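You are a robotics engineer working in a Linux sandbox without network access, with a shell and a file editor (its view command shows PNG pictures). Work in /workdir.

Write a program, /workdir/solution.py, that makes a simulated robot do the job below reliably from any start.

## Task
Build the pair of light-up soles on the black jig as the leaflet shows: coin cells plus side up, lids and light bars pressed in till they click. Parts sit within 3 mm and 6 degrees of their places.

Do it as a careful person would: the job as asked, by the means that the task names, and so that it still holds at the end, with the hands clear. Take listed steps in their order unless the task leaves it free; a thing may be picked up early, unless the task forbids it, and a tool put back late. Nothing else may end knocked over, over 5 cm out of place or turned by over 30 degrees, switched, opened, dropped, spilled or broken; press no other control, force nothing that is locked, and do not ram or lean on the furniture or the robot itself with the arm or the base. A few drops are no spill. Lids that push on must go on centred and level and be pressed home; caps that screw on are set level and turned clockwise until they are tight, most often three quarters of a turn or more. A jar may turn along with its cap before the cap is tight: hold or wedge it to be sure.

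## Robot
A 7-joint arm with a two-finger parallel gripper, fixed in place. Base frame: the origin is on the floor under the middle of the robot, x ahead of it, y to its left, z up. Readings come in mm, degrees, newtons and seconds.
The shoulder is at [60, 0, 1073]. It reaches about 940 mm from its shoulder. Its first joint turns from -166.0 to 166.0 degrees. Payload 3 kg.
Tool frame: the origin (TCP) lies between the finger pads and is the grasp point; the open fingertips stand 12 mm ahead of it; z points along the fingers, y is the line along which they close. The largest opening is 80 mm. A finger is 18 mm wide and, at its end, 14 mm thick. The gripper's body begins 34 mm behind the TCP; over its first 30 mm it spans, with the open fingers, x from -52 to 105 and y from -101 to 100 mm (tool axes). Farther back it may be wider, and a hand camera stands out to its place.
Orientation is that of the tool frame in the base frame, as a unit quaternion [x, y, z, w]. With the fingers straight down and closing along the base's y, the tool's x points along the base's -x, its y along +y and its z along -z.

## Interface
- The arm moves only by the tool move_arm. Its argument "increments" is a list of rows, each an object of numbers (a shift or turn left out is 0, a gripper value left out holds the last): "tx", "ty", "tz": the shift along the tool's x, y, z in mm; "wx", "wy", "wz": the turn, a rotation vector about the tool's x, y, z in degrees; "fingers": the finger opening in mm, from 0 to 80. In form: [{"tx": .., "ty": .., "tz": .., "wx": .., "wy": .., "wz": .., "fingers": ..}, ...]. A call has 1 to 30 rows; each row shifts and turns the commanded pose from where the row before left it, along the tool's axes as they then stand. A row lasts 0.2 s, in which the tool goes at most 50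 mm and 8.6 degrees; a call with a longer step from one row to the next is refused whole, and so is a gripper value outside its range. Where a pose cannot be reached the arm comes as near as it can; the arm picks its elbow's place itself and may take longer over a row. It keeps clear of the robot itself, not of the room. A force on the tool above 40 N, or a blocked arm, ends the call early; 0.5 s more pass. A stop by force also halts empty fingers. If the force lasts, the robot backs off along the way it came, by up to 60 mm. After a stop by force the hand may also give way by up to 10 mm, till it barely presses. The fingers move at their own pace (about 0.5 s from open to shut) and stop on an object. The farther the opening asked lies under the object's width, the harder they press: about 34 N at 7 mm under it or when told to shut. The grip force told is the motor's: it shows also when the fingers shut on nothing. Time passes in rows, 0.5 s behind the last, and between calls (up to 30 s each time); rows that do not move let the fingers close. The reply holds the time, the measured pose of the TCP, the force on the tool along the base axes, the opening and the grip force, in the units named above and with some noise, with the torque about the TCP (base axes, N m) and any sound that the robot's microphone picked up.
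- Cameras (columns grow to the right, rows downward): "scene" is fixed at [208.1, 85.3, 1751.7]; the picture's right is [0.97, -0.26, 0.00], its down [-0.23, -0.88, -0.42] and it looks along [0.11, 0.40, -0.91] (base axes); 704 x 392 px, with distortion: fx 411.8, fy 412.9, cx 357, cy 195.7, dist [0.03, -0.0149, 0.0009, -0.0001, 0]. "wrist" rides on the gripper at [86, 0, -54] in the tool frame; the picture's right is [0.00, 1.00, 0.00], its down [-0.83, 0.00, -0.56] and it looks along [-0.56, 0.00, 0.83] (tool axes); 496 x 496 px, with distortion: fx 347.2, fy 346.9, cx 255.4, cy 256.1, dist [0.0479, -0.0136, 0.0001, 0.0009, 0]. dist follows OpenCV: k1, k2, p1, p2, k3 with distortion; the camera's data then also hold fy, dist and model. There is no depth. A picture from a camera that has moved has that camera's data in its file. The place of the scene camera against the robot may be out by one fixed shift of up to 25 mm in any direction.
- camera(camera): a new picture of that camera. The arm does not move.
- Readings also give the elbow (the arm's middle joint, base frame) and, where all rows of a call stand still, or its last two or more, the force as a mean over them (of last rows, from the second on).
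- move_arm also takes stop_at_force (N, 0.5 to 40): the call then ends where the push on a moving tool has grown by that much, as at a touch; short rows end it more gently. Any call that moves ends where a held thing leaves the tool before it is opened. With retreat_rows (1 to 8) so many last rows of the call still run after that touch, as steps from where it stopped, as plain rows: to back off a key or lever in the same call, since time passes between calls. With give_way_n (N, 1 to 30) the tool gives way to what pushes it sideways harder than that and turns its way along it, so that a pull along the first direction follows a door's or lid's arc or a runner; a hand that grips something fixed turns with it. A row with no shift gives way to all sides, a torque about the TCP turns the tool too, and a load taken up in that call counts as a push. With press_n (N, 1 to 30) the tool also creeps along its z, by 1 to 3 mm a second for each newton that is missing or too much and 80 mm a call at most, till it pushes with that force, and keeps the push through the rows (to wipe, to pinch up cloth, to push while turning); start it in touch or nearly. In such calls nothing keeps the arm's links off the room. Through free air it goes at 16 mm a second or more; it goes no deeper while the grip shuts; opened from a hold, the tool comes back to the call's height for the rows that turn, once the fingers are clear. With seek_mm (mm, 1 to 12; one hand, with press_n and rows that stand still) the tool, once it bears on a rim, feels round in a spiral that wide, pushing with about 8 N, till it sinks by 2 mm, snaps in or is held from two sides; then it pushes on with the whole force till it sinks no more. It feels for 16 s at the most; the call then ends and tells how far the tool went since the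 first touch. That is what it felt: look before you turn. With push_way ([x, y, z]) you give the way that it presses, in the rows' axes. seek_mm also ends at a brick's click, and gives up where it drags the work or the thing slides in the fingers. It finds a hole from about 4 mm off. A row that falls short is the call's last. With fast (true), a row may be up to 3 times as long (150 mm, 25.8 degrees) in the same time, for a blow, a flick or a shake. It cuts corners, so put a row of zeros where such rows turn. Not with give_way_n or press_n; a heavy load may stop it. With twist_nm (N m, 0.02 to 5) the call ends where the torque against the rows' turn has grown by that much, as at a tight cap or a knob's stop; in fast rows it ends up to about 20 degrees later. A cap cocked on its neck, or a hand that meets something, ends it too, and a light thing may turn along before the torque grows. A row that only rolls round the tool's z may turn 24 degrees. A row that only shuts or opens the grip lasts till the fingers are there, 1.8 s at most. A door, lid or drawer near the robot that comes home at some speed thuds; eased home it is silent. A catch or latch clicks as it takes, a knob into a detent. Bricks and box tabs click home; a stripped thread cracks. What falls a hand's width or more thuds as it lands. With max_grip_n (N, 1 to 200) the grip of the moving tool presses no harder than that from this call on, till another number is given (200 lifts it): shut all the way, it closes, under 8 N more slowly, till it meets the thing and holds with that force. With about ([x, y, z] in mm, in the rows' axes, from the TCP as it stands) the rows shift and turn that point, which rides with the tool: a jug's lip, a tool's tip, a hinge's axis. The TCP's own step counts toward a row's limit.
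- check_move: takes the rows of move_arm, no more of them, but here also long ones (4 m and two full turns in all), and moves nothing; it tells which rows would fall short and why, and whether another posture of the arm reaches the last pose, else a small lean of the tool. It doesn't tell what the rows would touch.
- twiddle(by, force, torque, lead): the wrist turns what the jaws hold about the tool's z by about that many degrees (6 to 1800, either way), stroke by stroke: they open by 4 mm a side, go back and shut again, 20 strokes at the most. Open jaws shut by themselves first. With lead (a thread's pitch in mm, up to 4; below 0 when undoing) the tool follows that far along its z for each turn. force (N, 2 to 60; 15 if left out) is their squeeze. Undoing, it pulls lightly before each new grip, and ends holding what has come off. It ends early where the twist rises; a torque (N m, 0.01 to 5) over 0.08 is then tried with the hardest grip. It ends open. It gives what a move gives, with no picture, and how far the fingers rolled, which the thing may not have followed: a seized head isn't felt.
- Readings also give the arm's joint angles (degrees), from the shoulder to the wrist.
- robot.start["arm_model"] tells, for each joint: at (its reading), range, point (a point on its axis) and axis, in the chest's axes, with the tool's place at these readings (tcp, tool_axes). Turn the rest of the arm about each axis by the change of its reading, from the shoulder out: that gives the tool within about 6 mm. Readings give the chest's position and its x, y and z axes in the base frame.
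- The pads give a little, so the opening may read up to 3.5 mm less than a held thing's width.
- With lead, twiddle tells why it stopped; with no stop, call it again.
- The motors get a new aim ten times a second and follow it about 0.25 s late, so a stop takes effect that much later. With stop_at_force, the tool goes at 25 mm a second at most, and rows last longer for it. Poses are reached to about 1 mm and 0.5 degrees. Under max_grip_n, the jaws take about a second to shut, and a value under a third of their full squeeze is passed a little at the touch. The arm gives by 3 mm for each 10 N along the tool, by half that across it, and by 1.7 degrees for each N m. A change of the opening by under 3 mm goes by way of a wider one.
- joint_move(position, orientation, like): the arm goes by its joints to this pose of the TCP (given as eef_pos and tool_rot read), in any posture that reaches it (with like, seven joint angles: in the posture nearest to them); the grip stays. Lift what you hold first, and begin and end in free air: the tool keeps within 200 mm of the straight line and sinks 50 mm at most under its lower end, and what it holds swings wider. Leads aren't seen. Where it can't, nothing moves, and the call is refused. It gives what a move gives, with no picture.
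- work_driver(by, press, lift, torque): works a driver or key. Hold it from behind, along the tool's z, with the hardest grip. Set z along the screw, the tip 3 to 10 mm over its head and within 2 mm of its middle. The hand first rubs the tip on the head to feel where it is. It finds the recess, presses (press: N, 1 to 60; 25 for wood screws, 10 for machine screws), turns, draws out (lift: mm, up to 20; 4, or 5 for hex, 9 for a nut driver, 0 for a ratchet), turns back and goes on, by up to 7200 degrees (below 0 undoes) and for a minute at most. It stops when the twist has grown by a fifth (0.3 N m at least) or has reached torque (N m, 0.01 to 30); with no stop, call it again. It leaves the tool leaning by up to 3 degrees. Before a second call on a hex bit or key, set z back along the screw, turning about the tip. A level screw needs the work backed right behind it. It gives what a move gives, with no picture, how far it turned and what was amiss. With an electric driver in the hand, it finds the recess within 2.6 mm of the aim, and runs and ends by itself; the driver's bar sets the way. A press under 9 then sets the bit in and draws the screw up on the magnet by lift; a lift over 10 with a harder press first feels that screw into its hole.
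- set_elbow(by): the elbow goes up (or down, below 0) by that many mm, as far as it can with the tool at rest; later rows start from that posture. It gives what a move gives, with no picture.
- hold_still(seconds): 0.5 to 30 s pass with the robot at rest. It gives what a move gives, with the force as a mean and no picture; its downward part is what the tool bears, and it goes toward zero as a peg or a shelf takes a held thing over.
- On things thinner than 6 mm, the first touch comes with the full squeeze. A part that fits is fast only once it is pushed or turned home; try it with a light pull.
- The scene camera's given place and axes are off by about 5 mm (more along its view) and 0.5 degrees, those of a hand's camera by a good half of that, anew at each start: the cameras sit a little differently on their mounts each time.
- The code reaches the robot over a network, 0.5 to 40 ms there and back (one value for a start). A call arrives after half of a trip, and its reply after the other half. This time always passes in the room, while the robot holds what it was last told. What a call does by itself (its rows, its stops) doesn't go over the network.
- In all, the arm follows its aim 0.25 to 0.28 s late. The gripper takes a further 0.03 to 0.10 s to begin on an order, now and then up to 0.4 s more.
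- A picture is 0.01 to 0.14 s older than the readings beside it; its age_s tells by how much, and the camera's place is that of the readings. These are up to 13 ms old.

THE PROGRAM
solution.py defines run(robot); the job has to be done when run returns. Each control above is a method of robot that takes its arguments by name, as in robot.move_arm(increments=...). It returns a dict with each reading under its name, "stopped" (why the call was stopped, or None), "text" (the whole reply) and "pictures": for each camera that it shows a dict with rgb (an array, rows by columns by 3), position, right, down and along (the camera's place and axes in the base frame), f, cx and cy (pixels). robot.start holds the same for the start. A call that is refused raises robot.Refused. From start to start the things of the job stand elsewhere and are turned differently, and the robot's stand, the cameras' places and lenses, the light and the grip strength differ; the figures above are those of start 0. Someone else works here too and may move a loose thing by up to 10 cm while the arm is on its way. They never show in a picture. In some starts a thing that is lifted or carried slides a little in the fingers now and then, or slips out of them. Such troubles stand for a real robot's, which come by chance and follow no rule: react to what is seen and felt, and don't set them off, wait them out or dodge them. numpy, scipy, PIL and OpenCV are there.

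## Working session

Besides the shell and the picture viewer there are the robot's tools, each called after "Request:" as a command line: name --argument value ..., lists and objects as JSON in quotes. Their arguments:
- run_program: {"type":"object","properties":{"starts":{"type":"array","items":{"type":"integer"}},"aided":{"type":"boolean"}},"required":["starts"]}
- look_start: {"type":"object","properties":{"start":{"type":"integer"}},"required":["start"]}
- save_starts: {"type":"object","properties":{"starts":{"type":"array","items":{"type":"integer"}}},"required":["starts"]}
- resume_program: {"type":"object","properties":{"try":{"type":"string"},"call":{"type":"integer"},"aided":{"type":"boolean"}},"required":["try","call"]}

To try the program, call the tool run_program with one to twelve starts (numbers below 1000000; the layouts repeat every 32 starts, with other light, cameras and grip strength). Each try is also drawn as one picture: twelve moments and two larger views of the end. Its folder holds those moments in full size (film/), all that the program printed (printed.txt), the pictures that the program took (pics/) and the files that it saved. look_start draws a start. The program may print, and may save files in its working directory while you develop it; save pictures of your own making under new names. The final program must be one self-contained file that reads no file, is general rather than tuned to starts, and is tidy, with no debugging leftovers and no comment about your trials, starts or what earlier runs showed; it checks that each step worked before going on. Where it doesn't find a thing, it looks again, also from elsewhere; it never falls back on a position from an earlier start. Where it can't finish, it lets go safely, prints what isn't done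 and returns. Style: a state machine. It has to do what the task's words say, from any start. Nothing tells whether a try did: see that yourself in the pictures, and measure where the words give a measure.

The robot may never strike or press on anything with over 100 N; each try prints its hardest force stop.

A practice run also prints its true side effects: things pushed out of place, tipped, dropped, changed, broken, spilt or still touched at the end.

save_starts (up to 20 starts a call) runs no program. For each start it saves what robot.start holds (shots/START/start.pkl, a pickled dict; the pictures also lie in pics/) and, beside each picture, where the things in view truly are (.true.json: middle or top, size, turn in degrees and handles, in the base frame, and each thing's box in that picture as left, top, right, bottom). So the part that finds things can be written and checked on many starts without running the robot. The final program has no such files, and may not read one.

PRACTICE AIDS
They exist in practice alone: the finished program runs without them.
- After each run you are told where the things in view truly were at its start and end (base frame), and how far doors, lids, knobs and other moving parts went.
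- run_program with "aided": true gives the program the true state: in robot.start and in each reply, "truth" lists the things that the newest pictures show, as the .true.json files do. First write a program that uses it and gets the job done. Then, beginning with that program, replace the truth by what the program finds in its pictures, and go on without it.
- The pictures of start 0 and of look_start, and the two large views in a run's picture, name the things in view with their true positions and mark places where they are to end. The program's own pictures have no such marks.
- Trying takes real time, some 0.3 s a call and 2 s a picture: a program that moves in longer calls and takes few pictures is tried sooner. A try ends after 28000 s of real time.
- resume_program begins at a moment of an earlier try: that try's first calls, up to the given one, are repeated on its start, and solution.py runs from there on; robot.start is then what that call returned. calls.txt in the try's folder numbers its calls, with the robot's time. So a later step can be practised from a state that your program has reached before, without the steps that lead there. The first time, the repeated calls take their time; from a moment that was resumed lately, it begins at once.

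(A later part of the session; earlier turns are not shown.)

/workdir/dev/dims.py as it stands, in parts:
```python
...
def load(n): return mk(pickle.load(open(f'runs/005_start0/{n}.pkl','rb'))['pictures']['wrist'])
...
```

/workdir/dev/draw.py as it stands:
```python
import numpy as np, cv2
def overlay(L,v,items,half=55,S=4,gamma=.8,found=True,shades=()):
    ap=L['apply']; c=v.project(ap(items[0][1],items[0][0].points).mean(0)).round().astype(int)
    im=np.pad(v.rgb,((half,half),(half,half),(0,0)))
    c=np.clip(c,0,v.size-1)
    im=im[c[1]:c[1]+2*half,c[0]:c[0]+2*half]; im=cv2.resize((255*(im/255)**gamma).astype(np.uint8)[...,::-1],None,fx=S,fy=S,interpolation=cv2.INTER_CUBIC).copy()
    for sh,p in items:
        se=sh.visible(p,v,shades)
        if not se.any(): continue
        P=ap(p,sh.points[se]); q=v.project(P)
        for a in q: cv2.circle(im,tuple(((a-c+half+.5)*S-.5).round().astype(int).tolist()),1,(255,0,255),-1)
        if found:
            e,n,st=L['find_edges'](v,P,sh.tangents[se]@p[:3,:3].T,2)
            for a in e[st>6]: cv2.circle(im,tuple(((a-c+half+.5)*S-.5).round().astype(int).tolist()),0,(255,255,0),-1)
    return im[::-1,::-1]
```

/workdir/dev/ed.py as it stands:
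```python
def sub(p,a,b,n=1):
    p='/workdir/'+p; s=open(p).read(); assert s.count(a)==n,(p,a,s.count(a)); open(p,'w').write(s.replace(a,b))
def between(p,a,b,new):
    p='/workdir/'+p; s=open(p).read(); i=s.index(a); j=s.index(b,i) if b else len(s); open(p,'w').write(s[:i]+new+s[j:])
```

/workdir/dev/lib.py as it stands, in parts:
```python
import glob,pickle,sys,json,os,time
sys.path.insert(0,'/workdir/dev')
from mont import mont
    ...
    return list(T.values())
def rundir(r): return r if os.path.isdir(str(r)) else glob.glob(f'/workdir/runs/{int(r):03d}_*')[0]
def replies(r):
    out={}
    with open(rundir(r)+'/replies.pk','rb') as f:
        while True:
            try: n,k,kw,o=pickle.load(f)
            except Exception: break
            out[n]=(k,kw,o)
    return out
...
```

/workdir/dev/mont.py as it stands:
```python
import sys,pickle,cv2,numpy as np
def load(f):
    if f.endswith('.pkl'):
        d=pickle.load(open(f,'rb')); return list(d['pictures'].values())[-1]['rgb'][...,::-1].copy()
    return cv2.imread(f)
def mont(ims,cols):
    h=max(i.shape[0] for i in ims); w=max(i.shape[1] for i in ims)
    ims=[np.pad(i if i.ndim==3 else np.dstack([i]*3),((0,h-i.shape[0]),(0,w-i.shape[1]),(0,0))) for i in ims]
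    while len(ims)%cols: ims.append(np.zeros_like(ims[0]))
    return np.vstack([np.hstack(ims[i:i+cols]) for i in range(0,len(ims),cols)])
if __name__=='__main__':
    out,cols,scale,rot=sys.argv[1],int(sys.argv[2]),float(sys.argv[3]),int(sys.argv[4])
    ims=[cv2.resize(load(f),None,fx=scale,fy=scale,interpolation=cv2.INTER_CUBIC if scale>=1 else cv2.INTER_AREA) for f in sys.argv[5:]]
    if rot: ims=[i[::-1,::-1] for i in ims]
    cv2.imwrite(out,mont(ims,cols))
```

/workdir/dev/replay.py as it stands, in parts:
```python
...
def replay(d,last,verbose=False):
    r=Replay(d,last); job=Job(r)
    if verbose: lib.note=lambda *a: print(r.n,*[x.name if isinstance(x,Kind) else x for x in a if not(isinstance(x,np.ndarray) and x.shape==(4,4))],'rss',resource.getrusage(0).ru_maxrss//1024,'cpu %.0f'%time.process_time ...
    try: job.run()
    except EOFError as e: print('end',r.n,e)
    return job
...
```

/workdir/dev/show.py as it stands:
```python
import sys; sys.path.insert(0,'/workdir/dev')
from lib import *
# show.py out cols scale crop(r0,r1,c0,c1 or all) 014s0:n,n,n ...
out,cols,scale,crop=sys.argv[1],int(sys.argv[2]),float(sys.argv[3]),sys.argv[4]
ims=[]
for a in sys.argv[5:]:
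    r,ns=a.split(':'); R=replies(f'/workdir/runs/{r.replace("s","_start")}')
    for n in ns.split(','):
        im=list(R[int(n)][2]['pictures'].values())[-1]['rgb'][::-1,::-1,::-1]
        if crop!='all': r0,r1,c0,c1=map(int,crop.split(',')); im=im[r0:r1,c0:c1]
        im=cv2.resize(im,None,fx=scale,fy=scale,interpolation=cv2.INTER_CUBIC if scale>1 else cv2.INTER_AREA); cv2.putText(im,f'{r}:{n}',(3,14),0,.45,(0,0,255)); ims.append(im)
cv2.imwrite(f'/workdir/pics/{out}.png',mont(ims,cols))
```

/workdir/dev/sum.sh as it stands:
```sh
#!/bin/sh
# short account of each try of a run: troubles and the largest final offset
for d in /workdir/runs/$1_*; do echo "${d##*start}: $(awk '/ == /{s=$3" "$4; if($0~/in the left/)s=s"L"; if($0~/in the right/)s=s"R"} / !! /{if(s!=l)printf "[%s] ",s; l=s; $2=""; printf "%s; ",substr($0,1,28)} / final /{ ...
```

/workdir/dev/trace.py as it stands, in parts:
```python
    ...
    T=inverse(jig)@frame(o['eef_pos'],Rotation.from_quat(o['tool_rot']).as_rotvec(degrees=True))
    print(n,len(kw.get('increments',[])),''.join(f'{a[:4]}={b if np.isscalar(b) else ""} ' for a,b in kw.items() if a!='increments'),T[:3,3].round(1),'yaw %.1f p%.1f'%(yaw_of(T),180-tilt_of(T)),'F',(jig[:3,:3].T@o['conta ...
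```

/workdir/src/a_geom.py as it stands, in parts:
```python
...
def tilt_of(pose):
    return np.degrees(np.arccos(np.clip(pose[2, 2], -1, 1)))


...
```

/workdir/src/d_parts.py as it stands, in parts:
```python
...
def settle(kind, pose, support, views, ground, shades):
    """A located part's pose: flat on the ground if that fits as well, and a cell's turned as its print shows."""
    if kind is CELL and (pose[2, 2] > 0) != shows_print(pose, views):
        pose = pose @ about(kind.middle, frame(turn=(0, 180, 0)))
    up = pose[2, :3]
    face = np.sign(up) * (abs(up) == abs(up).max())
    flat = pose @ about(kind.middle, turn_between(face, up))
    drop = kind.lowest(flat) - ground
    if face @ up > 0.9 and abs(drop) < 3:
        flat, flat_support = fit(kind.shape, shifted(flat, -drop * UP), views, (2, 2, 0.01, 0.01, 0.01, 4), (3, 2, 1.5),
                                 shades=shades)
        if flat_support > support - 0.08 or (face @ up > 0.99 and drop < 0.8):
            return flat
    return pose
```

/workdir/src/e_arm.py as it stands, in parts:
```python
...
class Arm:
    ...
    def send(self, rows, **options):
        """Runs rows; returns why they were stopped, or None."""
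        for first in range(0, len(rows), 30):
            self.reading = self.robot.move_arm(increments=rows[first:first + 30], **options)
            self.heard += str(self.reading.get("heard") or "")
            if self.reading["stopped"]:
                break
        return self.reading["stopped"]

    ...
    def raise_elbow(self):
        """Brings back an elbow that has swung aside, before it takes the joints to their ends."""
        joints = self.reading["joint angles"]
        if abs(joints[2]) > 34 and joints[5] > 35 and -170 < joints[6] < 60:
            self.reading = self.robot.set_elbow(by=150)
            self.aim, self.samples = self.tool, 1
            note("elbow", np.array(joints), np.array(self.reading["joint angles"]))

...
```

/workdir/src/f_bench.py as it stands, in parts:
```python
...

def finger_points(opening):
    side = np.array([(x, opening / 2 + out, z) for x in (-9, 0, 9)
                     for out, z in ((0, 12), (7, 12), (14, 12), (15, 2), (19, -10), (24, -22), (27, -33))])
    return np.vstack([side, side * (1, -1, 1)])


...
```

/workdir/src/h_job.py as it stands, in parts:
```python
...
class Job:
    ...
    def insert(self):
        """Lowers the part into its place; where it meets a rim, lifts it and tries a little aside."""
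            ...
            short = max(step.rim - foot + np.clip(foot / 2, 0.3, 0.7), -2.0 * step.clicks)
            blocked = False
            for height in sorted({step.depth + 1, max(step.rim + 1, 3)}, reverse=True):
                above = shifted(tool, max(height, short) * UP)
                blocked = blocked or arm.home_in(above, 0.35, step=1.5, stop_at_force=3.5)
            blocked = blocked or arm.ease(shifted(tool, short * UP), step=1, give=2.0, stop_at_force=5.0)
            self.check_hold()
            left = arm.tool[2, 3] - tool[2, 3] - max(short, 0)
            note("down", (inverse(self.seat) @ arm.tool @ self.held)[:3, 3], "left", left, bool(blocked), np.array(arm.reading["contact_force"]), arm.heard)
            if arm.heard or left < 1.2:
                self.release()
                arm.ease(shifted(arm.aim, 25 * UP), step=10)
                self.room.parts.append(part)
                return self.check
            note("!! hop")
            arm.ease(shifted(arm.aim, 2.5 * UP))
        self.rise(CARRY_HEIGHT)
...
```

```bash
cd /workdir && cat > /tmp/t7.py <<'E'
import sys; sys.path.insert(0,'/workdir/dev')
from lib import *
def show(d,ns):
    R=replies('/workdir/runs/'+d)
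    for n in ns:
        k,kw,o=R[n]
        if k=='camera': continue
        print(n,{a:b for a,b in kw.items() if a!='increments'},len(kw.get('increments',[])),np.array(o['eef_pos']),np.array(o['contact_force']),o['opening'],o['finger_force'],o['stopped'],np.round(o['joint angles']))
show('032_start153',[261,263,264,265,278,280,281,282,295,297,298,299,300,320,321,322,323,324,325,326])
show('032_start159',[175,176,177,195,196,197])
E
python /tmp/t7.py | cut -c1-230; python dev/show.py a 4 1 all 032s159:171,192 032s153:262,279
```

```text
261 {} 10 [437.8 350.2 811.2] [-0.5  0.   0.1] 18.7 0.1 None [ 44.  22.  -1. 134.   1.  24.  65.]
263 {'give_way_n': 12.0} 4 [437.5 349.3 783.3] [ 0.1 -0.5  0.3] 18.7 0.1 None [ 44.  26.  -1. 133.   1.  21.  64.]
264 {'give_way_n': 12.0, 'stop_at_force': 4.0} 6 [437.5 348.8 762.1] [0.1 0.  0.8] 18.7 0.0 stopped in row 6: the force on the tool changed by as much as was asked; the commanded pose now lies on the row's line, as far along as th
265 {'give_way_n': 12.0} 4 [437.2 348.2 802.2] [-0.6  0.3 -0.3] 18.7 0.0 None [ 44.  23.  -1. 134.   1.  23.  65.]
278 {} 22 [436.9 349.2 815.2] [ 0.4 -0.8  0.1] 18.9 0.1 None [  18.   23.   23.  133.  -21.   27. -100.]
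280 {'give_way_n': 12.0} 5 [438.  349.3 782.7] [-1.1  0.  -0.4] 18.9 0.2 None [ 20.  28.  20. 132. -24.  23. -97.]
281 {'give_way_n': 12.0, 'stop_at_force': 4.0} 6 [438.2 349.3 762.4] [-0.1  0.2  0.1] 18.9 0.0 stopped in row 6: the force on the tool changed by as much as was asked; the commanded pose now lies on the row's line, as far along as
282 {'give_way_n': 12.0} 4 [438.5 349.4 802.1] [0.4 0.1 0.1] 18.9 0.0 None [ 18.  26.  22. 133. -22.  25. -99.]
295 {} 3 [425.3 353.6 814.3] [-0.8  0.4  0.2] 19.1 0.1 None [ 50.  21.  -6. 135.   5.  24.  64.]
297 {'give_way_n': 12.0} 4 [424.3 354.8 783.8] [ 0.1 -0.4 -0.2] 19.1 0.1 None [ 49.  26.  -4. 134.   6.  20.  62.]
298 {'give_way_n': 12.0, 'stop_at_force': 4.0} 6 [424.  355.3 762.1] [-0.1 -0.9  0.3] 19.1 0.1 None [ 49.  29.  -4. 133.   7.  18.  62.]
299 {'give_way_n': 12.0, 'stop_at_force': 4.0} 1 [424.  355.1 762.2] [ 0.3 -0.3  0.1] 19.1 0.0 None [ 49.  29.  -4. 133.   7.  18.  62.]
300 {'give_way_n': 12.0, 'stop_at_force': 4.0} 3 [424.9 355.1 757.3] [0.4 0.4 0.1] 19.1 0.1 None [ 49.  30.  -4. 133.   7.  17.  62.]
320 {'give_way_n': 12.0} 4 [314.4 427.2 782.4] [-0.5  0.1 -0.1] 19.4 0.1 None [ 23.  30.  31. 134. -38.  24. -83.]
321 {'give_way_n': 12.0, 'stop_at_force': 4.0} 6 [315.6 426.4 762.1] [-0.2  0.2 -0.1] 19.4 0.0 None [ 26.  33.  28. 133. -40.  23. -81.]
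322 {'give_way_n': 12.0, 'stop_at_force': 4.0} 1 [315.6 426.4 762.3] [-0.8  0.4 -0.2] 19.4 0.0 None [ 26.  33.  28. 133. -40.  23. -81.]
323 {'give_way_n': 12.0, 'stop_at_force': 4.0} 1 [315.8 426.3 761.3] [ 0.2  1.  -0.9] 19.4 0.0 None [ 26.  33.  28. 133. -40.  23. -81.]
324 {'give_way_n': 12.0, 'stop_at_force': 4.0} 1 [314.3 427.5 761.5] [-0.4 -0.6 -0.3] 19.4 0.0 None [ 26.  32.  27. 133. -41.  22. -80.]
325 {'give_way_n': 12.0, 'stop_at_force': 4.0} 1 [314.5 427.3 761.7] [ 0.6 -1.4 -0.6] 19.4 0.1 None [ 26.  33.  28. 133. -40.  22. -81.]
326 {'give_way_n': 12.0, 'stop_at_force': 4.0} 2 [314.8 426.9 756.6] [ 0.1  0.1 -0.6] 19.4 0.1 None [ 26.  34.  27. 133. -41.  22. -81.]
175 {'give_way_n': 12.0, 'stop_at_force': 4.0} 1 [137.8 777.4 771.7] [ 0.4 -0.2 -0.2] 30.0 0.1 None [ 69.  70.  26.  57. -22.  56. -16.]
176 {} 2 [137.8 777.5 771.7] [ 0.  -1.8  0.1] 2.0 31.7 None [ 69.  70.  26.  57. -22.  56. -16.]
177 {} 2 [137.8 777.4 771.7] [-0.6  0.9  0. ] 30.0 0.1 None [ 69.  70.  26.  57. -22.  56. -16.]
195 {'give_way_n': 12.0, 'stop_at_force': 4.0} 2 [145.2 781.6 752.7] [-0.3  0.5  0.5] 30.1 0.2 None [ 72.  76.  24.  47. -27.  62. -52.]
196 {} 2 [145.3 781.6 752.5] [ 0.3  0.  -0.2] 0.0 24.0 None [ 72.  76.  24.  46. -27.  62. -52.]
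197 {} 2 [145.3 781.6 752.4] [ 0.9 -0.1  0.1] 30.1 0.2 None [ 72.  76.  24.  46. -27.  62. -52.]
```

View /workdir/pics/a.png

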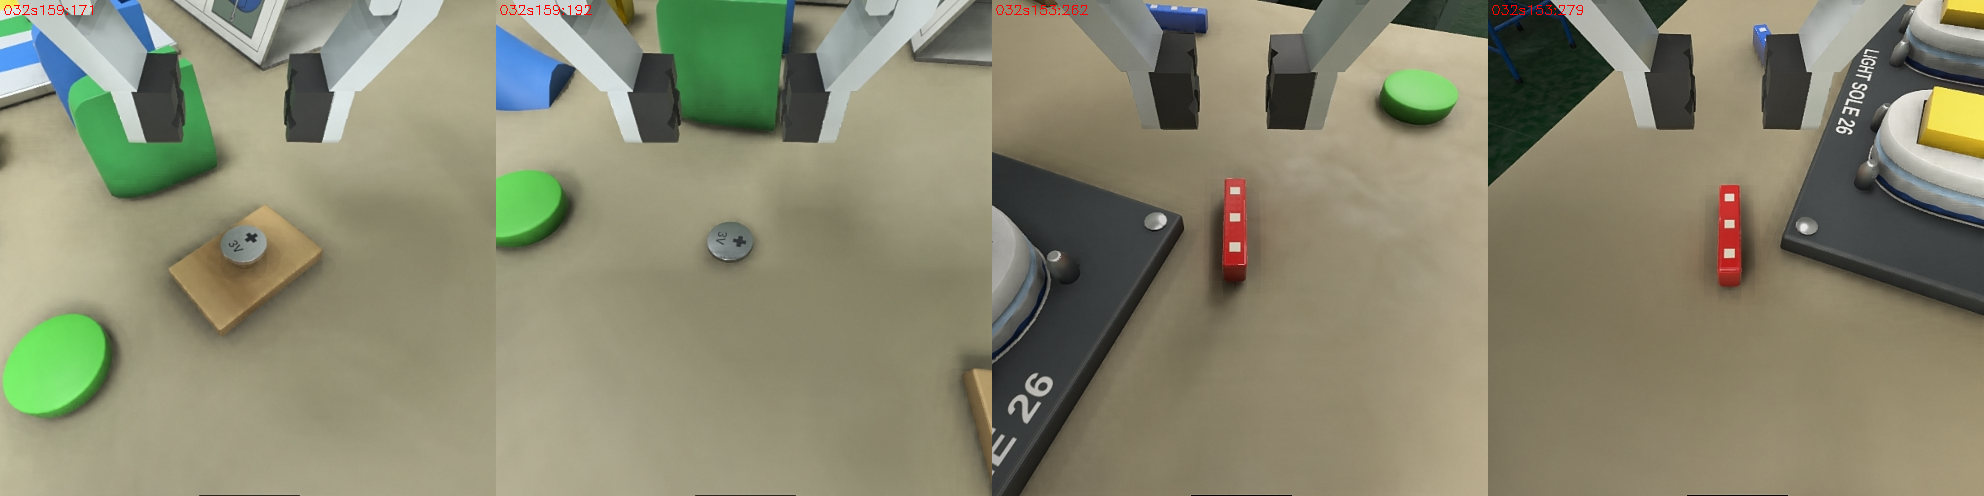

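```bash
cd /workdir && sed -n '/374 !! it slipped/,/forefoot pad in the right/p' runs/032_start152/steps.txt | grep -v "sighting\|track\| at " | cut -c1-140; sed -n '/265 !! it slipped/,/bar in the right/p' runs/032_start156/steps.txt | grep -v "sighting\|track\| at " | cut -c1-140; cat > /tmp/t8.py <<'E'
import sys; sys.path.insert(0,'/workdir/dev')
from replay import *
import lib
_s=lib.settle; _f=lib.fit
def settle2(kind,pose,support,views,ground,shades):
    print('settle',pose[:3,3],tilt_of(pose),support,ground,len(shades))
    def f(*a,**k):
        r=_f(*a,**k); print(' fit',r[0][:3,3],r[1]); return r
    lib.fit=f; r=_s(kind,pose,support,views,ground,shades); lib.fit=_f
    pickle.dump((pose,support,views,ground,shades),open('/tmp/st.pk','wb'))
    return r
lib.settle=settle2
job=replay('/workdir/runs/032_start159',169)
E
python /tmp/t8.py
```

```text
374 !! it slipped from the fingers
386 examined 0.80 [-172.4 12.4 4.9] 179.33
386 found [-172.1 12.3 5.8] 180.00
386 == forefoot pad in the left sole [336.3 586.8 752.1] pitch 20.00 twist -48.94 width 38
393 gripped forefoot pad 36.10 1.00 [-0.1 -0.0 -0.2]
394 !! set down [289.7 611.3 757.4] 19.62
404 examined 0.79 [-219.9 0.1 5.6] 179.02
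404 found [-219.9 -0.0 5.8] 180.00
404 == forefoot pad in the left sole [293.8 611.9 752.1] pitch 20.00 twist 27.11 width 38
411 gripped forefoot pad 36.40 0.89 [0.1 -0.0 0.2]
412 !! set down [276.1 585.7 765.9] 61.36
419 elbow [34.6 35.4 36.3 112.8 -30.1 40.9 -36.7] [52.6 30.2 17.4 113.8 -12.8 37.3 -47.6]
423 examined 1.00 [-218.7 -38.6 18.7] 93.27
423 found [-218.8 -38.6 19.0] 90.00
423 == forefoot pad in the left sole [273.1 584.7 759.4] pitch 24.00 twist -61.14 width 38
430 gripped forefoot pad 36.10 0.97 [-0.1 -0.0 -0.3]
431 !! set down [263.9 579.2 770.2] 23.35
438 elbow [30.6 37.5 40.7 112.3 -34.9 42.6 -33.7] [43.1 32.3 27.2 113.4 -21.9 38.7 -41.7]
442 examined 0.94 [-221.6 -42.3 18.1] 92.95
442 found [-221.6 -42.1 19.0] 90.00
442 == forefoot pad in the left sole [264.7 588.9 759.4] pitch 24.00 twist 1.66 width 38
449 gripped forefoot pad 36.10 0.77 [-0.4 -0.0 0.4]
450 !! set down [275.1 585.5 757.7] 53.91
460 examined 0.93 [-219.1 -38.2 5.5] 0.93
460 found [-219.1 -38.4 5.8] 0.00
460 == forefoot pad in the left sole [267.3 584.2 740.5] pitch 0.00 twist 19.47 width 38
467 gripped forefoot pad 35.80 1.00 [0.2 -0.0 -0.7]
470 in hand forefoot pad [-0.0 0.0 0.0] [0.0 0.0 0.0]
472 in hand forefoot pad [0.0 -0.0 -0.0] [-0.0 0.0 0.0]
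475 down [0.0 -0.4 2.8] left 0.30 False [-0.2 0.2 0.1] 
482 pressed 4.00 0.18 
483 == forefoot pad in the right sole [446.5 164.1 740.3] pitch 0.00 twist 14.31 width 38
265 !! it slipped from the fingers
277 examined 0.96 [-151.2 -64.9 6.0] 177.97
277 found [-151.3 -65.2 6.6] 180.00
277 == red light bar in the left sole [225.7 658.7 753.5] pitch 28.00 twist -86.72 width 43.70
284 gripped red light bar 42.70 1.00 [0.5 -0.0 0.4]
285 !! set down [189.6 666.8 757.8] 31.30
292 elbow [45.1 46.4 37.5 96.5 -34.8 49.0 -36.1] [71.9 38.7 6.1 98.0 -4.5 43.1 -53.4]
296 examined 0.97 [-178.1 -78.3 5.9] 179.71
296 found [-178.2 -78.6 6.6] 180.00
296 == red light bar in the left sole [197.2 668.3 753.5] pitch 28.00 twist -61.41 width 43.70
304 gripped red light bar 42.80 0.99 [-0.1 0.0 0.5]
305 !! set down [161.6 681.5 755.0] 46.91
315 examined 0.97 [-220.0 -100.7 4.6] 90.13
315 found [-220.1 -100.7 4.5] 90.00
315 == red light bar in the left sole [158.6 681.4 744.7] pitch 28.00 twist -90.75 width 43.70
322 gripped red light bar 43.00 0.93 [-0.6 0.0 0.1]
323 !! set down [147.5 667.6 755.3] 52.58
333 examined 1.00 [-218.6 -118.3 6.8] 0.13
333 found [-218.6 -118.3 6.7] 0.00
333 == red light bar in the left sole [140.6 668.9 740.3] pitch 0.00 twist 0.09 width 8.90
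341 gripped red light bar 7.80 0.87 [0.1 0.0 0.2]
344 in hand red light bar [0.0 0.0 -0.0] [0.0 0.0 -0.0]
346 in hand red light bar [-0.0 0.0 -0.0] [-0.0 0.0 0.0]
348 down [-0.2 0.3 4.2] left 0.52 False [0.2 -0.2 0.6] 
355 pressed 12.00 -0.16 snap
356 == red light bar in the right sole [432.6 244.9 740.3] pitch 0.01 twist -35.75 width 8.90
coin cell in the left sole: it slipped from the fingers
settle [136.   777.89 757.16] 0.7391288420592187 0.7836734693877551 757.2362610027244 1
 fit [135.97 777.78 757.23] 0.7764227642276422
end 169 
```

```bash
cd /workdir && grep final runs/032_start155/steps.txt | cut -c1-100; python - <<'E'
import sys; sys.path.insert(0,'/workdir/dev')
from ed import *
sub('src/d_parts.py','if flat_support > support - 0.08 or','if flat_support > min(support - 0.08, 0.7) or')
between('src/f_bench.py','def finger_points','    return np.vstack([side','''def finger_points(opening):
    profile = ((0, 12), (5, 12), (10, 12), (14, 12), (15, 2), (19, -10), (24, -22), (27, -33))
    side = np.array([(x, opening / 2 + out, z) for out, z in profile for x in range(-9, 10, 3 if 13 < out < 16 else 9)])
''')
E
sh build.sh; grep -B3 -A3 "hop" runs/032_start155/steps.txt | cut -c1-120 | head -30
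```

```text
431 final left sole [0.2 0.8]
431 final right sole [1.1 1.5]
431 final battery lid in the left sole [-0.1 0.2]
431 final battery lid in the right sole [-0.7 0.1]
431 final red light bar in the left sole [0.0 0.0]
431 final red light bar in the right sole [-0.1 0.1]
431 final blue light bar in the left sole [0.0 -0.0]
431 final blue light bar in the right sole [-0.1 0.1]
431 final forefoot pad in the left sole [0.1 0.5]
431 final forefoot pad in the right sole [0.6 -0.1]
220 in hand battery lid [0.0 0.0 0.0] [-0.0 -0.0 0.0]
220 track left sole 0.84 [0.1 0.0] 0.02
226 down [0.3 0.5 1.3] left 1.31 False [0.3 0.2 1.5] 
226 !! hop
228 in hand battery lid [-0.0 0.0 0.0] [0.0 0.0 -0.0]
228 track left sole 0.79 [-0.2 -0.2] 0.17
233 down [0.1 1.2 2.3] left 2.31 True [-0.4 -1.2 1.4] 
233 !! hop
235 in hand battery lid [0.0 -0.0 0.0] [-0.0 0.0 0.0]
235 track left sole 0.83 [-0.0 0.2] -0.19
239 down [0.3 -0.1 0.2] left 0.21 False [0.7 -1.0 1.1] snap
```

Request:
run_program --starts '[160,161,162,163,164,165,166,167]'

```text
start 160: the program ran to its end; ended at 512 s after 421 calls; force stops 0; side effects: none; picture: runs/033_start160/film.png
truly, at the start (base frame, mm): left trainer sole middle [246.0, 597.0, 751.0], turned -44.0 degrees; battery case middle [362.0, 218.0, 748.0], turned 87.0 degrees; coin cell middle [158.0, 631.0, 759.0], turned -20.0 degrees; forefoot pad middle [235.0, 811.0, 746.0], turned -134.0 degrees; right trainer sole middle [506.0, 325.0, 751.0], turned -50.0 degrees; battery case middle [317.0, 288.0, 748.0], turned 125.0 degrees; coin cell middle [606.0, 299.0, 759.0], turned -59.0 degrees; forefoot pad middle [540.0, 193.0, 746.0], turned -95.0 degrees; light bar middle [112.0, 562.0, 746.0], turned -144.0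 degrees; light bar middle [125.0, 483.0, 746.0], turned 100.0 degrees; battery lid middle [26.0, 531.0, 744.0], turned -19.0 degrees; light bar middle [431.0, 185.0, 746.0], turned -47.0 degrees; light bar middle [312.0, 190.0, 746.0], turned -167.0 degrees; battery lid middle [426.0, 119.0, 744.0], turned -143.0 degrees; parts board middle [606.0, 299.0, 748.0], turned -59.0 degrees; light-up sole leaflet middle [610.0, 581.0, 873.0], turned -48.0 degrees
truly, at the end (base frame, mm): left trainer sole middle [343.0, 494.0, 761.0], turned -45.0 degrees; battery case middle [375.0, 380.0, 767.0], turned 135.0 degrees; forefoot pad middle [376.0, 525.0, 772.0], turned 55.0 degrees; right trainer sole middle [416.0, 421.0, 761.0], turned -45.0 degrees; forefoot pad middle [447.0, 454.0, 772.0], turned -3.0 degrees; light bar middle [326.0, 501.0, 771.0], turned 135.0 degrees; light bar middle [350.0, 477.0, 771.0], turned -45.0 degrees; battery lid middle [302.0, 453.0, 775.0], turned -45.0 degrees; light bar middle [423.0, 404.0, 771.0], turned -45.0 degrees; light bar middle [399.0, 428.0, 771.0], turned 135.0 degrees; battery lid middle [375.0, 380.0, 775.0], turned 135.0 degrees; light-up sole leaflet middle [610.0, 581.0, 873.0], turned -48.0 degrees; parts board middle [606.0, 299.0, 748.0], turned -59.0 degrees; parts board middle [158.0, 631.0, 748.0], turned -20.0 degrees; medium heel part middle [134.0, 763.0, 770.0], turned -42.0 degrees; large top block middle [42.0, 673.0, 759.0], turned -43.0 degrees
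Both soles are built.

start 161: the program ran to its end; ended at 500 s after 404 calls; force stops 0; side effects: none; picture: runs/033_start161/film.png
truly, at the start (base frame, mm): left trainer sole middle [391.0, 717.0, 751.0], turned 121.0 degrees; battery case middle [232.0, 728.0, 748.0], turned -17.0 degrees; coin cell middle [300.0, 772.0, 759.0], turned -54.0 degrees; forefoot pad middle [134.0, 658.0, 746.0], turned -37.0 degrees; right trainer sole middle [641.0, 438.0, 751.0], turned -47.0 degrees; battery case middle [512.0, 317.0, 748.0], turned -25.0 degrees; coin cell middle [750.0, 421.0, 759.0], turned -38.0 degrees; forefoot pad middle [662.0, 341.0, 746.0], turned 70.0 degrees; light bar middle [314.0, 504.0, 746.0], turned -152.0 degrees; light bar middle [450.0, 373.0, 746.0], turned 127.0 degrees; battery lid middle [229.0, 647.0, 744.0], turned 148.0 degrees; light bar middle [589.0, 267.0, 746.0], turned 34.0 degrees; light bar middle [406.0, 419.0, 746.0], turned 130.0 degrees; battery lid middle [540.0, 228.0, 744.0], turned 169.0 degrees
truly, at the end (base frame, mm): left trainer sole middle [449.0, 600.0, 761.0], turned -45.0 degrees; battery case middle [408.0, 559.0, 767.0], turned 134.0 degrees; forefoot pad middle [553.0, 559.0, 772.0], turned -127.0 degrees; right trainer sole middle [522.0, 526.0, 761.0], turned -46.0 degrees; battery case middle [481.0, 485.0, 767.0], turned -46.0 degrees; forefoot pad middle [482.0, 631.0, 772.0], turned 70.0 degrees; light bar middle [432.0, 607.0, 771.0], turned 135.0 degrees; light bar middle [506.0, 533.0, 771.0], turned 134.0 degrees; battery lid middle [408.0, 559.0, 775.0], turned 135.0 degrees; light bar middle [529.0, 510.0, 771.0], turned -46.0 degrees; light bar middle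 [456.0, 583.0, 771.0], turned 134.0 degrees; battery lid middle [481.0, 485.0, 775.0], turned 134.0 degrees; light-up sole leaflet middle [683.0, 726.0, 873.0], turned -44.0 degrees; parts board middle [300.0, 772.0, 748.0], turned -54.0 degrees; parts board middle [750.0, 421.0, 748.0], turned -38.0 degrees; medium heel part middle [240.0, 870.0, 770.0], turned -42.0 degrees
battery case in the left sole: it slipped from the fingers
Both soles are built.

start 162: the program ran to its end; ended at 514 s after 423 calls; force stops 0; side effects: none; picture: runs/033_start162/film.png
truly, at the start (base frame, mm): left trainer sole middle [278.0, 757.0, 751.0], turned -36.0 degrees; battery case middle [205.0, 565.0, 748.0], turned 64.0 degrees; coin cell middle [193.0, 834.0, 759.0], turned -14.0 degrees; forefoot pad middle [249.0, 501.0, 746.0], turned 130.0 degrees; right trainer sole middle [559.0, 526.0, 751.0], turned -49.0 degrees; battery case middle [423.0, 411.0, 748.0], turned 64.0 degrees; coin cell middle [670.0, 486.0, 759.0], turned -44.0 degrees; forefoot pad middle [607.0, 421.0, 746.0], turned 63.0 degrees; light bar middle [132.0, 642.0, 746.0], turned -173.0 degrees; light bar middle [332.0, 430.0, 746.0], turned 173.0 degrees; battery lid middle [87.0, 724.0, 744.0], turned -67.0 degrees; light bar middle [465.0, 372.0, 746.0], turned 108.0 degrees; light bar middle [540.0, 368.0, 746.0], turned -146.0 degrees; battery lid middle [493.0, 309.0, 744.0], turned 159.0 degrees; small top block middle [8.0, 780.0, 757.0], turned -42.0 degrees
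truly, at the end (base frame, mm): left trainer sole middle [378.0, 670.0, 761.0], turned -45.0 degrees; battery case middle [336.0, 629.0, 767.0], turned -46.0 degrees; forefoot pad middle [412.0, 701.0, 772.0], turned 81.0 degrees; right trainer sole middle [451.0, 598.0, 761.0], turned -45.0 degrees; battery case middle [410.0, 556.0, 767.0], turned -45.0 degrees; forefoot pad middle [481.0, 631.0, 772.0], turned 48.0 degrees; light bar middle [362.0, 677.0, 771.0], turned 135.0 degrees; light bar middle [385.0, 654.0, 771.0], turned 135.0 degrees; battery lid middle [336.0, 629.0, 775.0], turned -46.0 degrees; light bar middle [458.0, 581.0, 771.0], turned 134.0 degrees; light bar middle [435.0, 605.0, 771.0], turned 134.0 degrees; battery lid middle [410.0, 556.0, 775.0], turned 134.0 degrees; light-up sole leaflet middle [616.0, 764.0, 873.0], turned -46.0 degrees; parts board middle [670.0, 486.0, 748.0], turned -44.0 degrees; parts board middle [193.0, 834.0, 748.0], turned -14.0 degrees; medium heel part middle [170.0, 940.0, 770.0], turned -42.0 degrees
Both soles are built.

start 163: the program ran to its end; ended at 499 s after 418 calls; force stops 0; side effects: none; picture: runs/033_start163/film.png
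truly, at the start (base frame, mm): left trainer sole middle [325.0, 742.0, 751.0], turned -44.0 degrees; battery case middle [276.0, 467.0, 748.0], turned -27.0 degrees; coin cell middle [239.0, 773.0, 759.0], turned -66.0 degrees; forefoot pad middle [110.0, 694.0, 746.0], turned -49.0 degrees; right trainer sole middle [600.0, 503.0, 751.0], turned -27.0 degrees; battery case middle [542.0, 369.0, 748.0], turned 81.0 degrees; coin cell middle [693.0, 441.0, 759.0], turned -49.0 degrees; forefoot pad middle [467.0, 400.0, 746.0], turned 150.0 degrees; light bar middle [242.0, 653.0, 746.0], turned 59.0 degrees; light bar middle [274.0, 552.0, 746.0], turned 76.0 degrees; battery lid middle [358.0, 468.0, 744.0], turned -104.0 degrees; light bar middle [596.0, 335.0, 746.0], turned -45.0 degrees; light bar middle [470.0, 315.0, 746.0], turned 129.0 degrees; battery lid middle [388.0, 362.0, 744.0], turned 73.0 degrees
truly, at the end (base frame, mm): left trainer sole middle [414.0, 636.0, 761.0], turned -45.0 degrees; battery case middle [372.0, 594.0, 767.0], turned -45.0 degrees; forefoot pad middle [519.0, 594.0, 772.0], turned -143.0 degrees; right trainer sole middle [488.0, 561.0, 761.0], turned -45.0 degrees; battery case middle [446.0, 520.0, 767.0], turned 136.0 degrees; forefoot pad middle [447.0, 667.0, 772.0], turned 137.0 degrees; light bar middle [397.0, 643.0, 771.0], turned -44.0 degrees; light bar middle [421.0, 619.0, 771.0], turned -45.0 degrees; battery lid middle [372.0, 594.0, 775.0], turned 135.0 degrees; light bar middle [495.0, 545.0, 771.0], turned -45.0 degrees; light bar middle [471.0, 568.0, 771.0], turned 135.0 degrees; battery lid middle [446.0, 520.0, 775.0], turned 136.0 degrees; light-up sole leaflet middle [623.0, 846.0, 873.0],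 turned -50.0 degrees; parts board middle [239.0, 773.0, 748.0], turned -66.0 degrees; parts board middle [693.0, 441.0, 748.0], turned -49.0 degrees; medium heel part middle [205.0, 905.0, 770.0], turned -42.0 degrees
Both soles are built.

start 164: the program ran to its end; ended at 603 s after 463 calls; force stops 0; side effects: none; picture: runs/033_start164/film.png
truly, at the start (base frame, mm): left trainer sole middle [559.0, 272.0, 751.0], turned 70.0 degrees; battery case middle [449.0, 99.0, 748.0], turned 99.0 degrees; coin cell middle [731.0, 300.0, 759.0], turned -79.0 degrees; forefoot pad middle [691.0, 417.0, 746.0], turned 95.0 degrees; right trainer sole middle [716.0, -71.0, 751.0], turned 81.0 degrees; battery case middle [515.0, -123.0, 748.0], turned 170.0 degrees; coin cell middle [614.0, -170.0, 759.0], turned -67.0 degrees; forefoot pad middle [864.0, -137.0, 746.0], turned 134.0 degrees; light bar middle [465.0, 411.0, 746.0], turned -173.0 degrees; light bar middle [505.0, 387.0, 746.0], turned 168.0 degrees; battery lid middle [623.0, 426.0, 744.0], turned -74.0 degrees; light bar middle [421.0, 156.0, 746.0], turned 42.0 degrees; light bar middle [439.0, -114.0, 746.0], turned -3.0 degrees; battery lid middle [439.0, -8.0, 744.0], turned 6.0 degrees; small top block middle [457.0, 496.0, 757.0], turned -87.0 degrees; large top block middle [555.0, 496.0, 759.0], turned -88.0 degrees
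truly, at the end (base frame, mm): left trainer sole middle [642.0, 157.0, 761.0], turned -89.0 degrees; battery case middle [584.0, 156.0, 767.0], turned 91.0 degrees; forefoot pad middle [687.0, 157.0, 772.0], turned -13.0 degrees; right trainer sole middle [641.0, 53.0, 761.0], turned -90.0 degrees; battery case middle [583.0, 53.0, 767.0], turned 90.0 degrees; forefoot pad middle [686.0, 54.0, 772.0], turned 117.0 degrees; light bar middle [635.0, 37.0, 771.0], turned 90.0 degrees; light bar middle [635.0, 140.0, 771.0], turned 91.0 degrees; battery lid middle [583.0, 53.0, 775.0], turned 90.0 degrees; light bar middle [635.0, 173.0, 771.0], turned -89.0 degrees; light bar middle [635.0, 70.0, 771.0], turned -89.0 degrees; battery lid middle [584.0, 156.0, 775.0], turned -89.0 degrees; parts board middle [731.0, 300.0, 748.0], turned -79.0 degrees; light-up sole leaflet middle [934.0, 167.0, 873.0], turned -90.0 degrees; parts board middle [614.0, -170.0, 748.0], turned -67.0 degrees; medium heel part middle [685.0, 495.0, 770.0], turned -87.0 degrees
battery case in the right sole: it slipped from the fingers
battery case in the right sole: the fingers did not get it
red light bar in the left sole: it slipped from the fingers
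Both soles are built.

start 165: the program ran to its end; ended at 469 s after 394 calls; force stops 0; side effects: none; picture: runs/033_start165/film.png
truly, at the start (base frame, mm): left trainer sole middle [576.0, 371.0, 751.0], turned 89.0 degrees; battery case middle [428.0, 262.0, 748.0], turned 173.0 degrees; coin cell middle [739.0, 423.0, 759.0], turned -117.0 degrees; forefoot pad middle [456.0, 461.0, 746.0], turned 9.0 degrees; right trainer sole middle [678.0, 18.0, 751.0], turned -91.0 degrees; battery case middle [483.0, 10.0, 748.0], turned -156.0 degrees; coin cell middle [680.0, -60.0, 759.0], turned -83.0 degrees; forefoot pad middle [550.0, -65.0, 746.0], turned -125.0 degrees; light bar middle [550.0, 519.0, 746.0], turned -101.0 degrees; light bar middle [673.0, 514.0, 746.0], turned -54.0 degrees; battery lid middle [497.0, 150.0, 744.0], turned 112.0 degrees; light bar middle [485.0, 282.0, 746.0], turned -25.0 degrees; light bar middle [447.0, 179.0, 746.0], turned 154.0 degrees; battery lid middle [480.0, 79.0, 744.0], turned -127.0 degrees; small top block middle [457.0, 596.0, 757.0], turned -87.0 degrees; large top block middle [555.0, 596.0, 759.0], turned -88.0 degrees
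truly, at the end (base frame, mm): left trainer sole middle [642.0, 258.0, 761.0], turned -91.0 degrees; battery case middle [583.0, 258.0, 767.0], turned 90.0 degrees; forefoot pad middle [686.0, 256.0, 772.0], turned -62.0 degrees; right trainer sole middle [641.0, 154.0, 761.0], turned -91.0 degrees; battery case middle [583.0, 154.0, 767.0], turned -91.0 degrees; forefoot pad middle [687.0, 155.0, 772.0], turned -135.0 degrees; light bar middle [635.0, 137.0, 771.0], turned -91.0 degrees; light bar middle [635.0, 170.0, 771.0], turned -90.0 degrees; battery lid middle [583.0, 258.0, 775.0], turned 90.0 degrees; light bar middle [635.0, 274.0, 771.0], turned -90.0 degrees; light bar middle [635.0, 241.0, 771.0], turned 89.0 degrees; battery lid middle [583.0, 154.0, 775.0], turned -91.0 degrees; parts board middle [739.0, 423.0, 748.0], turned -117.0 degrees; light-up sole leaflet middle [920.0, 318.0, 873.0], turned -82.0 degrees; parts board middle [680.0, -60.0, 748.0], turned -83.0 degrees; medium heel part middle [685.0, 595.0, 770.0], turned -87.0 degrees
Both soles are built.

start 166: the program ran to its end; ended at 519 s after 424 calls; force stops 0; side effects: none; picture: runs/033_start166/film.png
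truly, at the start (base frame, mm): left trainer sole middle [306.0, 636.0, 751.0], turned -42.0 degrees; battery case middle [464.0, 235.0, 748.0], turned 164.0 degrees; coin cell middle [147.0, 665.0, 759.0], turned -62.0 degrees; forefoot pad middle [222.0, 461.0, 746.0], turned -127.0 degrees; right trainer sole middle [563.0, 377.0, 751.0], turned -45.0 degrees; battery case middle [360.0, 328.0, 748.0], turned 67.0 degrees; coin cell middle [621.0, 311.0, 759.0], turned -38.0 degrees; forefoot pad middle [582.0, 244.0, 746.0], turned -80.0 degrees; light bar middle [291.0, 388.0, 746.0], turned -12.0 degrees; light bar middle [139.0, 574.0, 746.0], turned -2.0 degrees; battery lid middle [58.0, 564.0, 744.0], turned 105.0 degrees; light bar middle [505.0, 155.0, 746.0], turned 20.0 degrees; light bar middle [441.0, 138.0, 746.0], turned -1.0 degrees; battery lid middle [267.0, 316.0, 744.0], turned -36.0 degrees
truly, at the end (base frame, mm): left trainer sole middle [378.0, 529.0, 761.0], turned -45.0 degrees; battery case middle [411.0, 415.0, 767.0], turned 134.0 degrees; forefoot pad middle [411.0, 560.0, 772.0], turned -171.0 degrees; right trainer sole middle [452.0, 456.0, 761.0], turned -45.0 degrees; battery case middle [337.0, 488.0, 767.0], turned -45.0 degrees; forefoot pad middle [484.0, 489.0, 772.0], turned -73.0 degrees; light bar middle [362.0, 536.0, 771.0], turned -45.0 degrees; light bar middle [385.0, 513.0, 771.0], turned -45.0 degrees; battery lid middle [411.0, 415.0, 775.0], turned 134.0 degrees; light bar middle [459.0, 440.0, 771.0], turned -45.0 degrees; light bar middle [436.0, 463.0, 771.0], turned -44.0 degrees; battery lid middle [337.0, 488.0, 775.0], turned -45.0 degrees; light-up sole leaflet middle [645.0, 588.0, 873.0], turned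 -45.0 degrees; parts board middle [621.0, 311.0, 748.0], turned -38.0 degrees; parts board middle [147.0, 665.0, 748.0], turned -62.0 degrees; medium heel part middle [170.0, 799.0, 770.0], turned -42.0 degrees
Both soles are built.

start 167: the program ran to its end; ended at 535 s after 453 calls; force stops 0; side effects: none; picture: runs/033_start167/film.png
truly, at the start (base frame, mm): left trainer sole middle [282.0, 672.0, 751.0], turned -42.0 degrees; battery case middle [152.0, 467.0, 748.0], turned 32.0 degrees; coin cell middle [245.0, 824.0, 759.0], turned -53.0 degrees; forefoot pad middle [179.0, 534.0, 746.0], turned -144.0 degrees; right trainer sole middle [520.0, 391.0, 751.0], turned -43.0 degrees; battery case middle [431.0, 301.0, 748.0], turned -145.0 degrees; coin cell middle [599.0, 342.0, 759.0], turned -33.0 degrees; forefoot pad middle [267.0, 329.0, 746.0], turned 26.0 degrees; light bar middle [133.0, 652.0, 746.0], turned -162.0 degrees; light bar middle [93.0, 688.0, 746.0], turned 158.0 degrees; battery lid middle [76.0, 599.0, 744.0], turned 83.0 degrees; light bar middle [453.0, 232.0, 746.0], turned -125.0 degrees; light bar middle [225.0, 430.0, 746.0], turned 175.0 degrees; battery lid middle [500.0, 261.0, 744.0], turned -149.0 degrees; parts board middle [599.0, 342.0, 748.0], turned -33.0 degrees
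truly, at the end (base frame, mm): left trainer sole middle [342.0, 565.0, 761.0], turned -44.0 degrees; battery case middle [301.0, 523.0, 767.0], turned -44.0 degrees; forefoot pad middle [374.0, 596.0, 772.0], turned 152.0 degrees; right trainer sole middle [415.0, 491.0, 761.0], turned -45.0 degrees; battery case middle [374.0, 450.0, 767.0], turned 135.0 degrees; forefoot pad middle [446.0, 524.0, 772.0], turned -11.0 degrees; light bar middle [326.0, 572.0, 771.0], turned 136.0 degrees; light bar middle [399.0, 498.0, 771.0], turned -45.0 degrees; battery lid middle [301.0, 523.0, 775.0], turned -44.0 degrees; light bar middle [422.0, 475.0, 771.0], turned -44.0 degrees; light bar middle [349.0, 548.0, 771.0], turned 136.0 degrees; battery lid middle [374.0, 450.0, 775.0], turned 135.0 degrees; light-up sole leaflet middle [570.0, 726.0, 873.0], turned -36.0 degrees; parts board middle [599.0, 342.0, 748.0], turned -33.0 degrees; parts board middle [245.0, 824.0, 748.0], turned -53.0 degrees; medium heel part middle [134.0, 834.0, 770.0], turned -42.0 degrees
Both soles are built.
```

```bash
cd /workdir; cp -r src src033; sh dev/sum.sh 033; for d in runs/03[23]_*; do echo -n "${d##*start}:$(grep -c 'pressed.*snap' $d/steps.txt)/$(grep -c 'pressed 25' $d/steps.txt) "; done; echo; sed -n '/case in the right/,/coin cell in the left/p' runs/033_start164/steps.txt | cut -c1-130 | head -24
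```

```text
160: [battery lidL] 210  hop; max 1.1
161: [battery caseL] 95  it slipped from the fing; max 0.8
162: [battery caseL] 95  slid battery case [0.2 0; [coin cellL] 151  set down [202.0 677.8 7; max 0.8
163: [battery lidR] 241  hop; max 1.7
164: [battery caseR] 130  it slipped from the fin; 149  the fingers did not get; [battery lidR] 277  hop; [red lightL] 300  it slipped from the fin; max 1.1
165: max 1.6
166: 36  short 15; [right sole] 90  hop; [battery lidR] 256  hop; max 1.4
167: [battery lidL] 219  hop; 227  hop; 238  hop; 242  hop; [blue lightR] 358  set down [123.8 667.2 7; max 1.3
152:6/0 153:6/0 154:6/0 155:6/0 156:6/0 157:6/0 158:6/0 159:6/0 160:6/0 161:6/0 162:6/0 163:6/0 164:6/0 165:6/0 166:6/0 167:6/0 
121 == battery case in the right sole [515.9 -122.2 740.3] pitch 0.01 twist 95.36 width 28.70
123 track battery case 0.99 [-0.5 -0.5] 0.05
126 at [0.5 0.3 0.2]
128 gripped battery case 27.90 0.93 [0.3 -0.0 -0.4]
130 !! it slipped from the fingers
136 sighting 0.97 [207.0 -115.8 7.8]
142 sighting 0.96 [207.5 -116.3 7.8]
142 examined 0.93 [209.3 -115.5 7.6] 0.58
142 found [209.3 -115.5 7.8] 0.00
142 == battery case in the right sole [525.9 -104.4 740.6] pitch 0.00 twist 84.09 width 28.70
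144 track battery case 1.00 [0.0 -0.1] -0.19
147 at [0.1 0.2 -0.4]
149 !! the fingers did not get it
156 sighting 0.99 [269.3 -111.7 7.8]
162 sighting 0.94 [269.8 -112.2 7.8]
162 examined 0.96 [271.0 -110.7 7.6] 0.70
162 found [271.0 -110.8 7.8] 0.00
162 == battery case in the right sole [530.8 -166.1 740.6] pitch 0.00 twist 90.31 width 28.70
164 track battery case 1.00 [-0.0 0.1] 0.01
168 at [0.8 -0.1 -0.3]
170 gripped battery case 27.70 0.92 [-0.5 0.0 0.6]
173 in hand battery case [0.0 -0.0 0.0] [-0.0 0.0 0.0]
173 track right sole 0.92 [0.1 -0.6] -0.05
175 in hand battery case [0.0 0.0 0.0] [-0.0 -0.0 -0.0]
```

View /workdir/runs/033_start164/film.png

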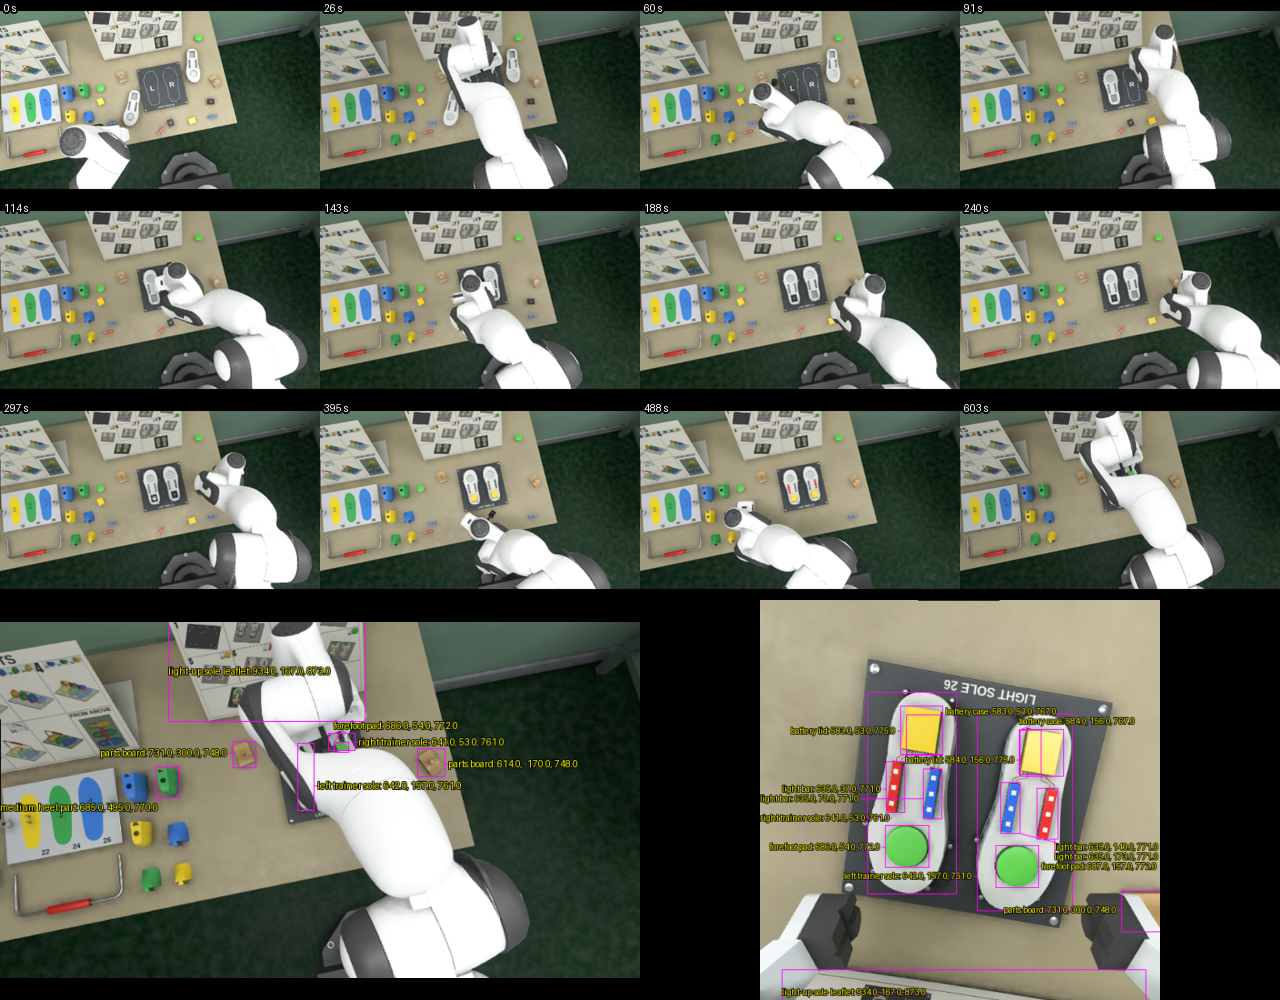

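```bash
cd /workdir && cat > /tmp/t9.py <<'E'
import sys; sys.path.insert(0,'/workdir/dev')
from lib import *
ims=[]; ref=None
sift=cv2.SIFT_create()
crops={}
for i in range(32):
    T=[t for t in json.load(open(f'/workdir/shots/{i}/pics/000_scene.true.json'))['things'] if 'light-up sole leaflet' in t['name']]
    if not T: continue
    b=[v for k,v in T[0].items() if 'box' in k][0]; im=cv2.imread(f'/workdir/shots/{i}/pics/000_scene.png')
    l,t,r,bt=map(int,b); crops[i]=cv2.resize(im[max(t,0):bt,max(l,0):r],None,fx=4,fy=4,interpolation=cv2.INTER_CUBIC)
best=max(crops,key=lambda i:crops[i].size); ref=crops[best]; kr,dr=sift.detectAndCompute(ref,None)
W={}
for i,c in crops.items():
    k,d=sift.detectAndCompute(c,None)
    m=[a for a,b in cv2.BFMatcher().knnMatch(d,dr,2) if a.distance<.8*b.distance]
    if len(m)<12: continue
    H,inl=cv2.findHomography(np.float32([k[a.queryIdx].pt for a in m]),np.float32([kr[a.trainIdx].pt for a in m]),cv2.RANSAC,4)
    if inl.sum()>12: W[i]=cv2.warpPerspective(c,H,ref.shape[1::-1])
pickle.dump(W,open('/tmp/W.pk','wb')); print(best,ref.shape,sorted(W))
cv2.imwrite('/workdir/pics/a.png',ref)
E
python /tmp/t9.py
```

```text
8 (748, 724, 3) [8]
```

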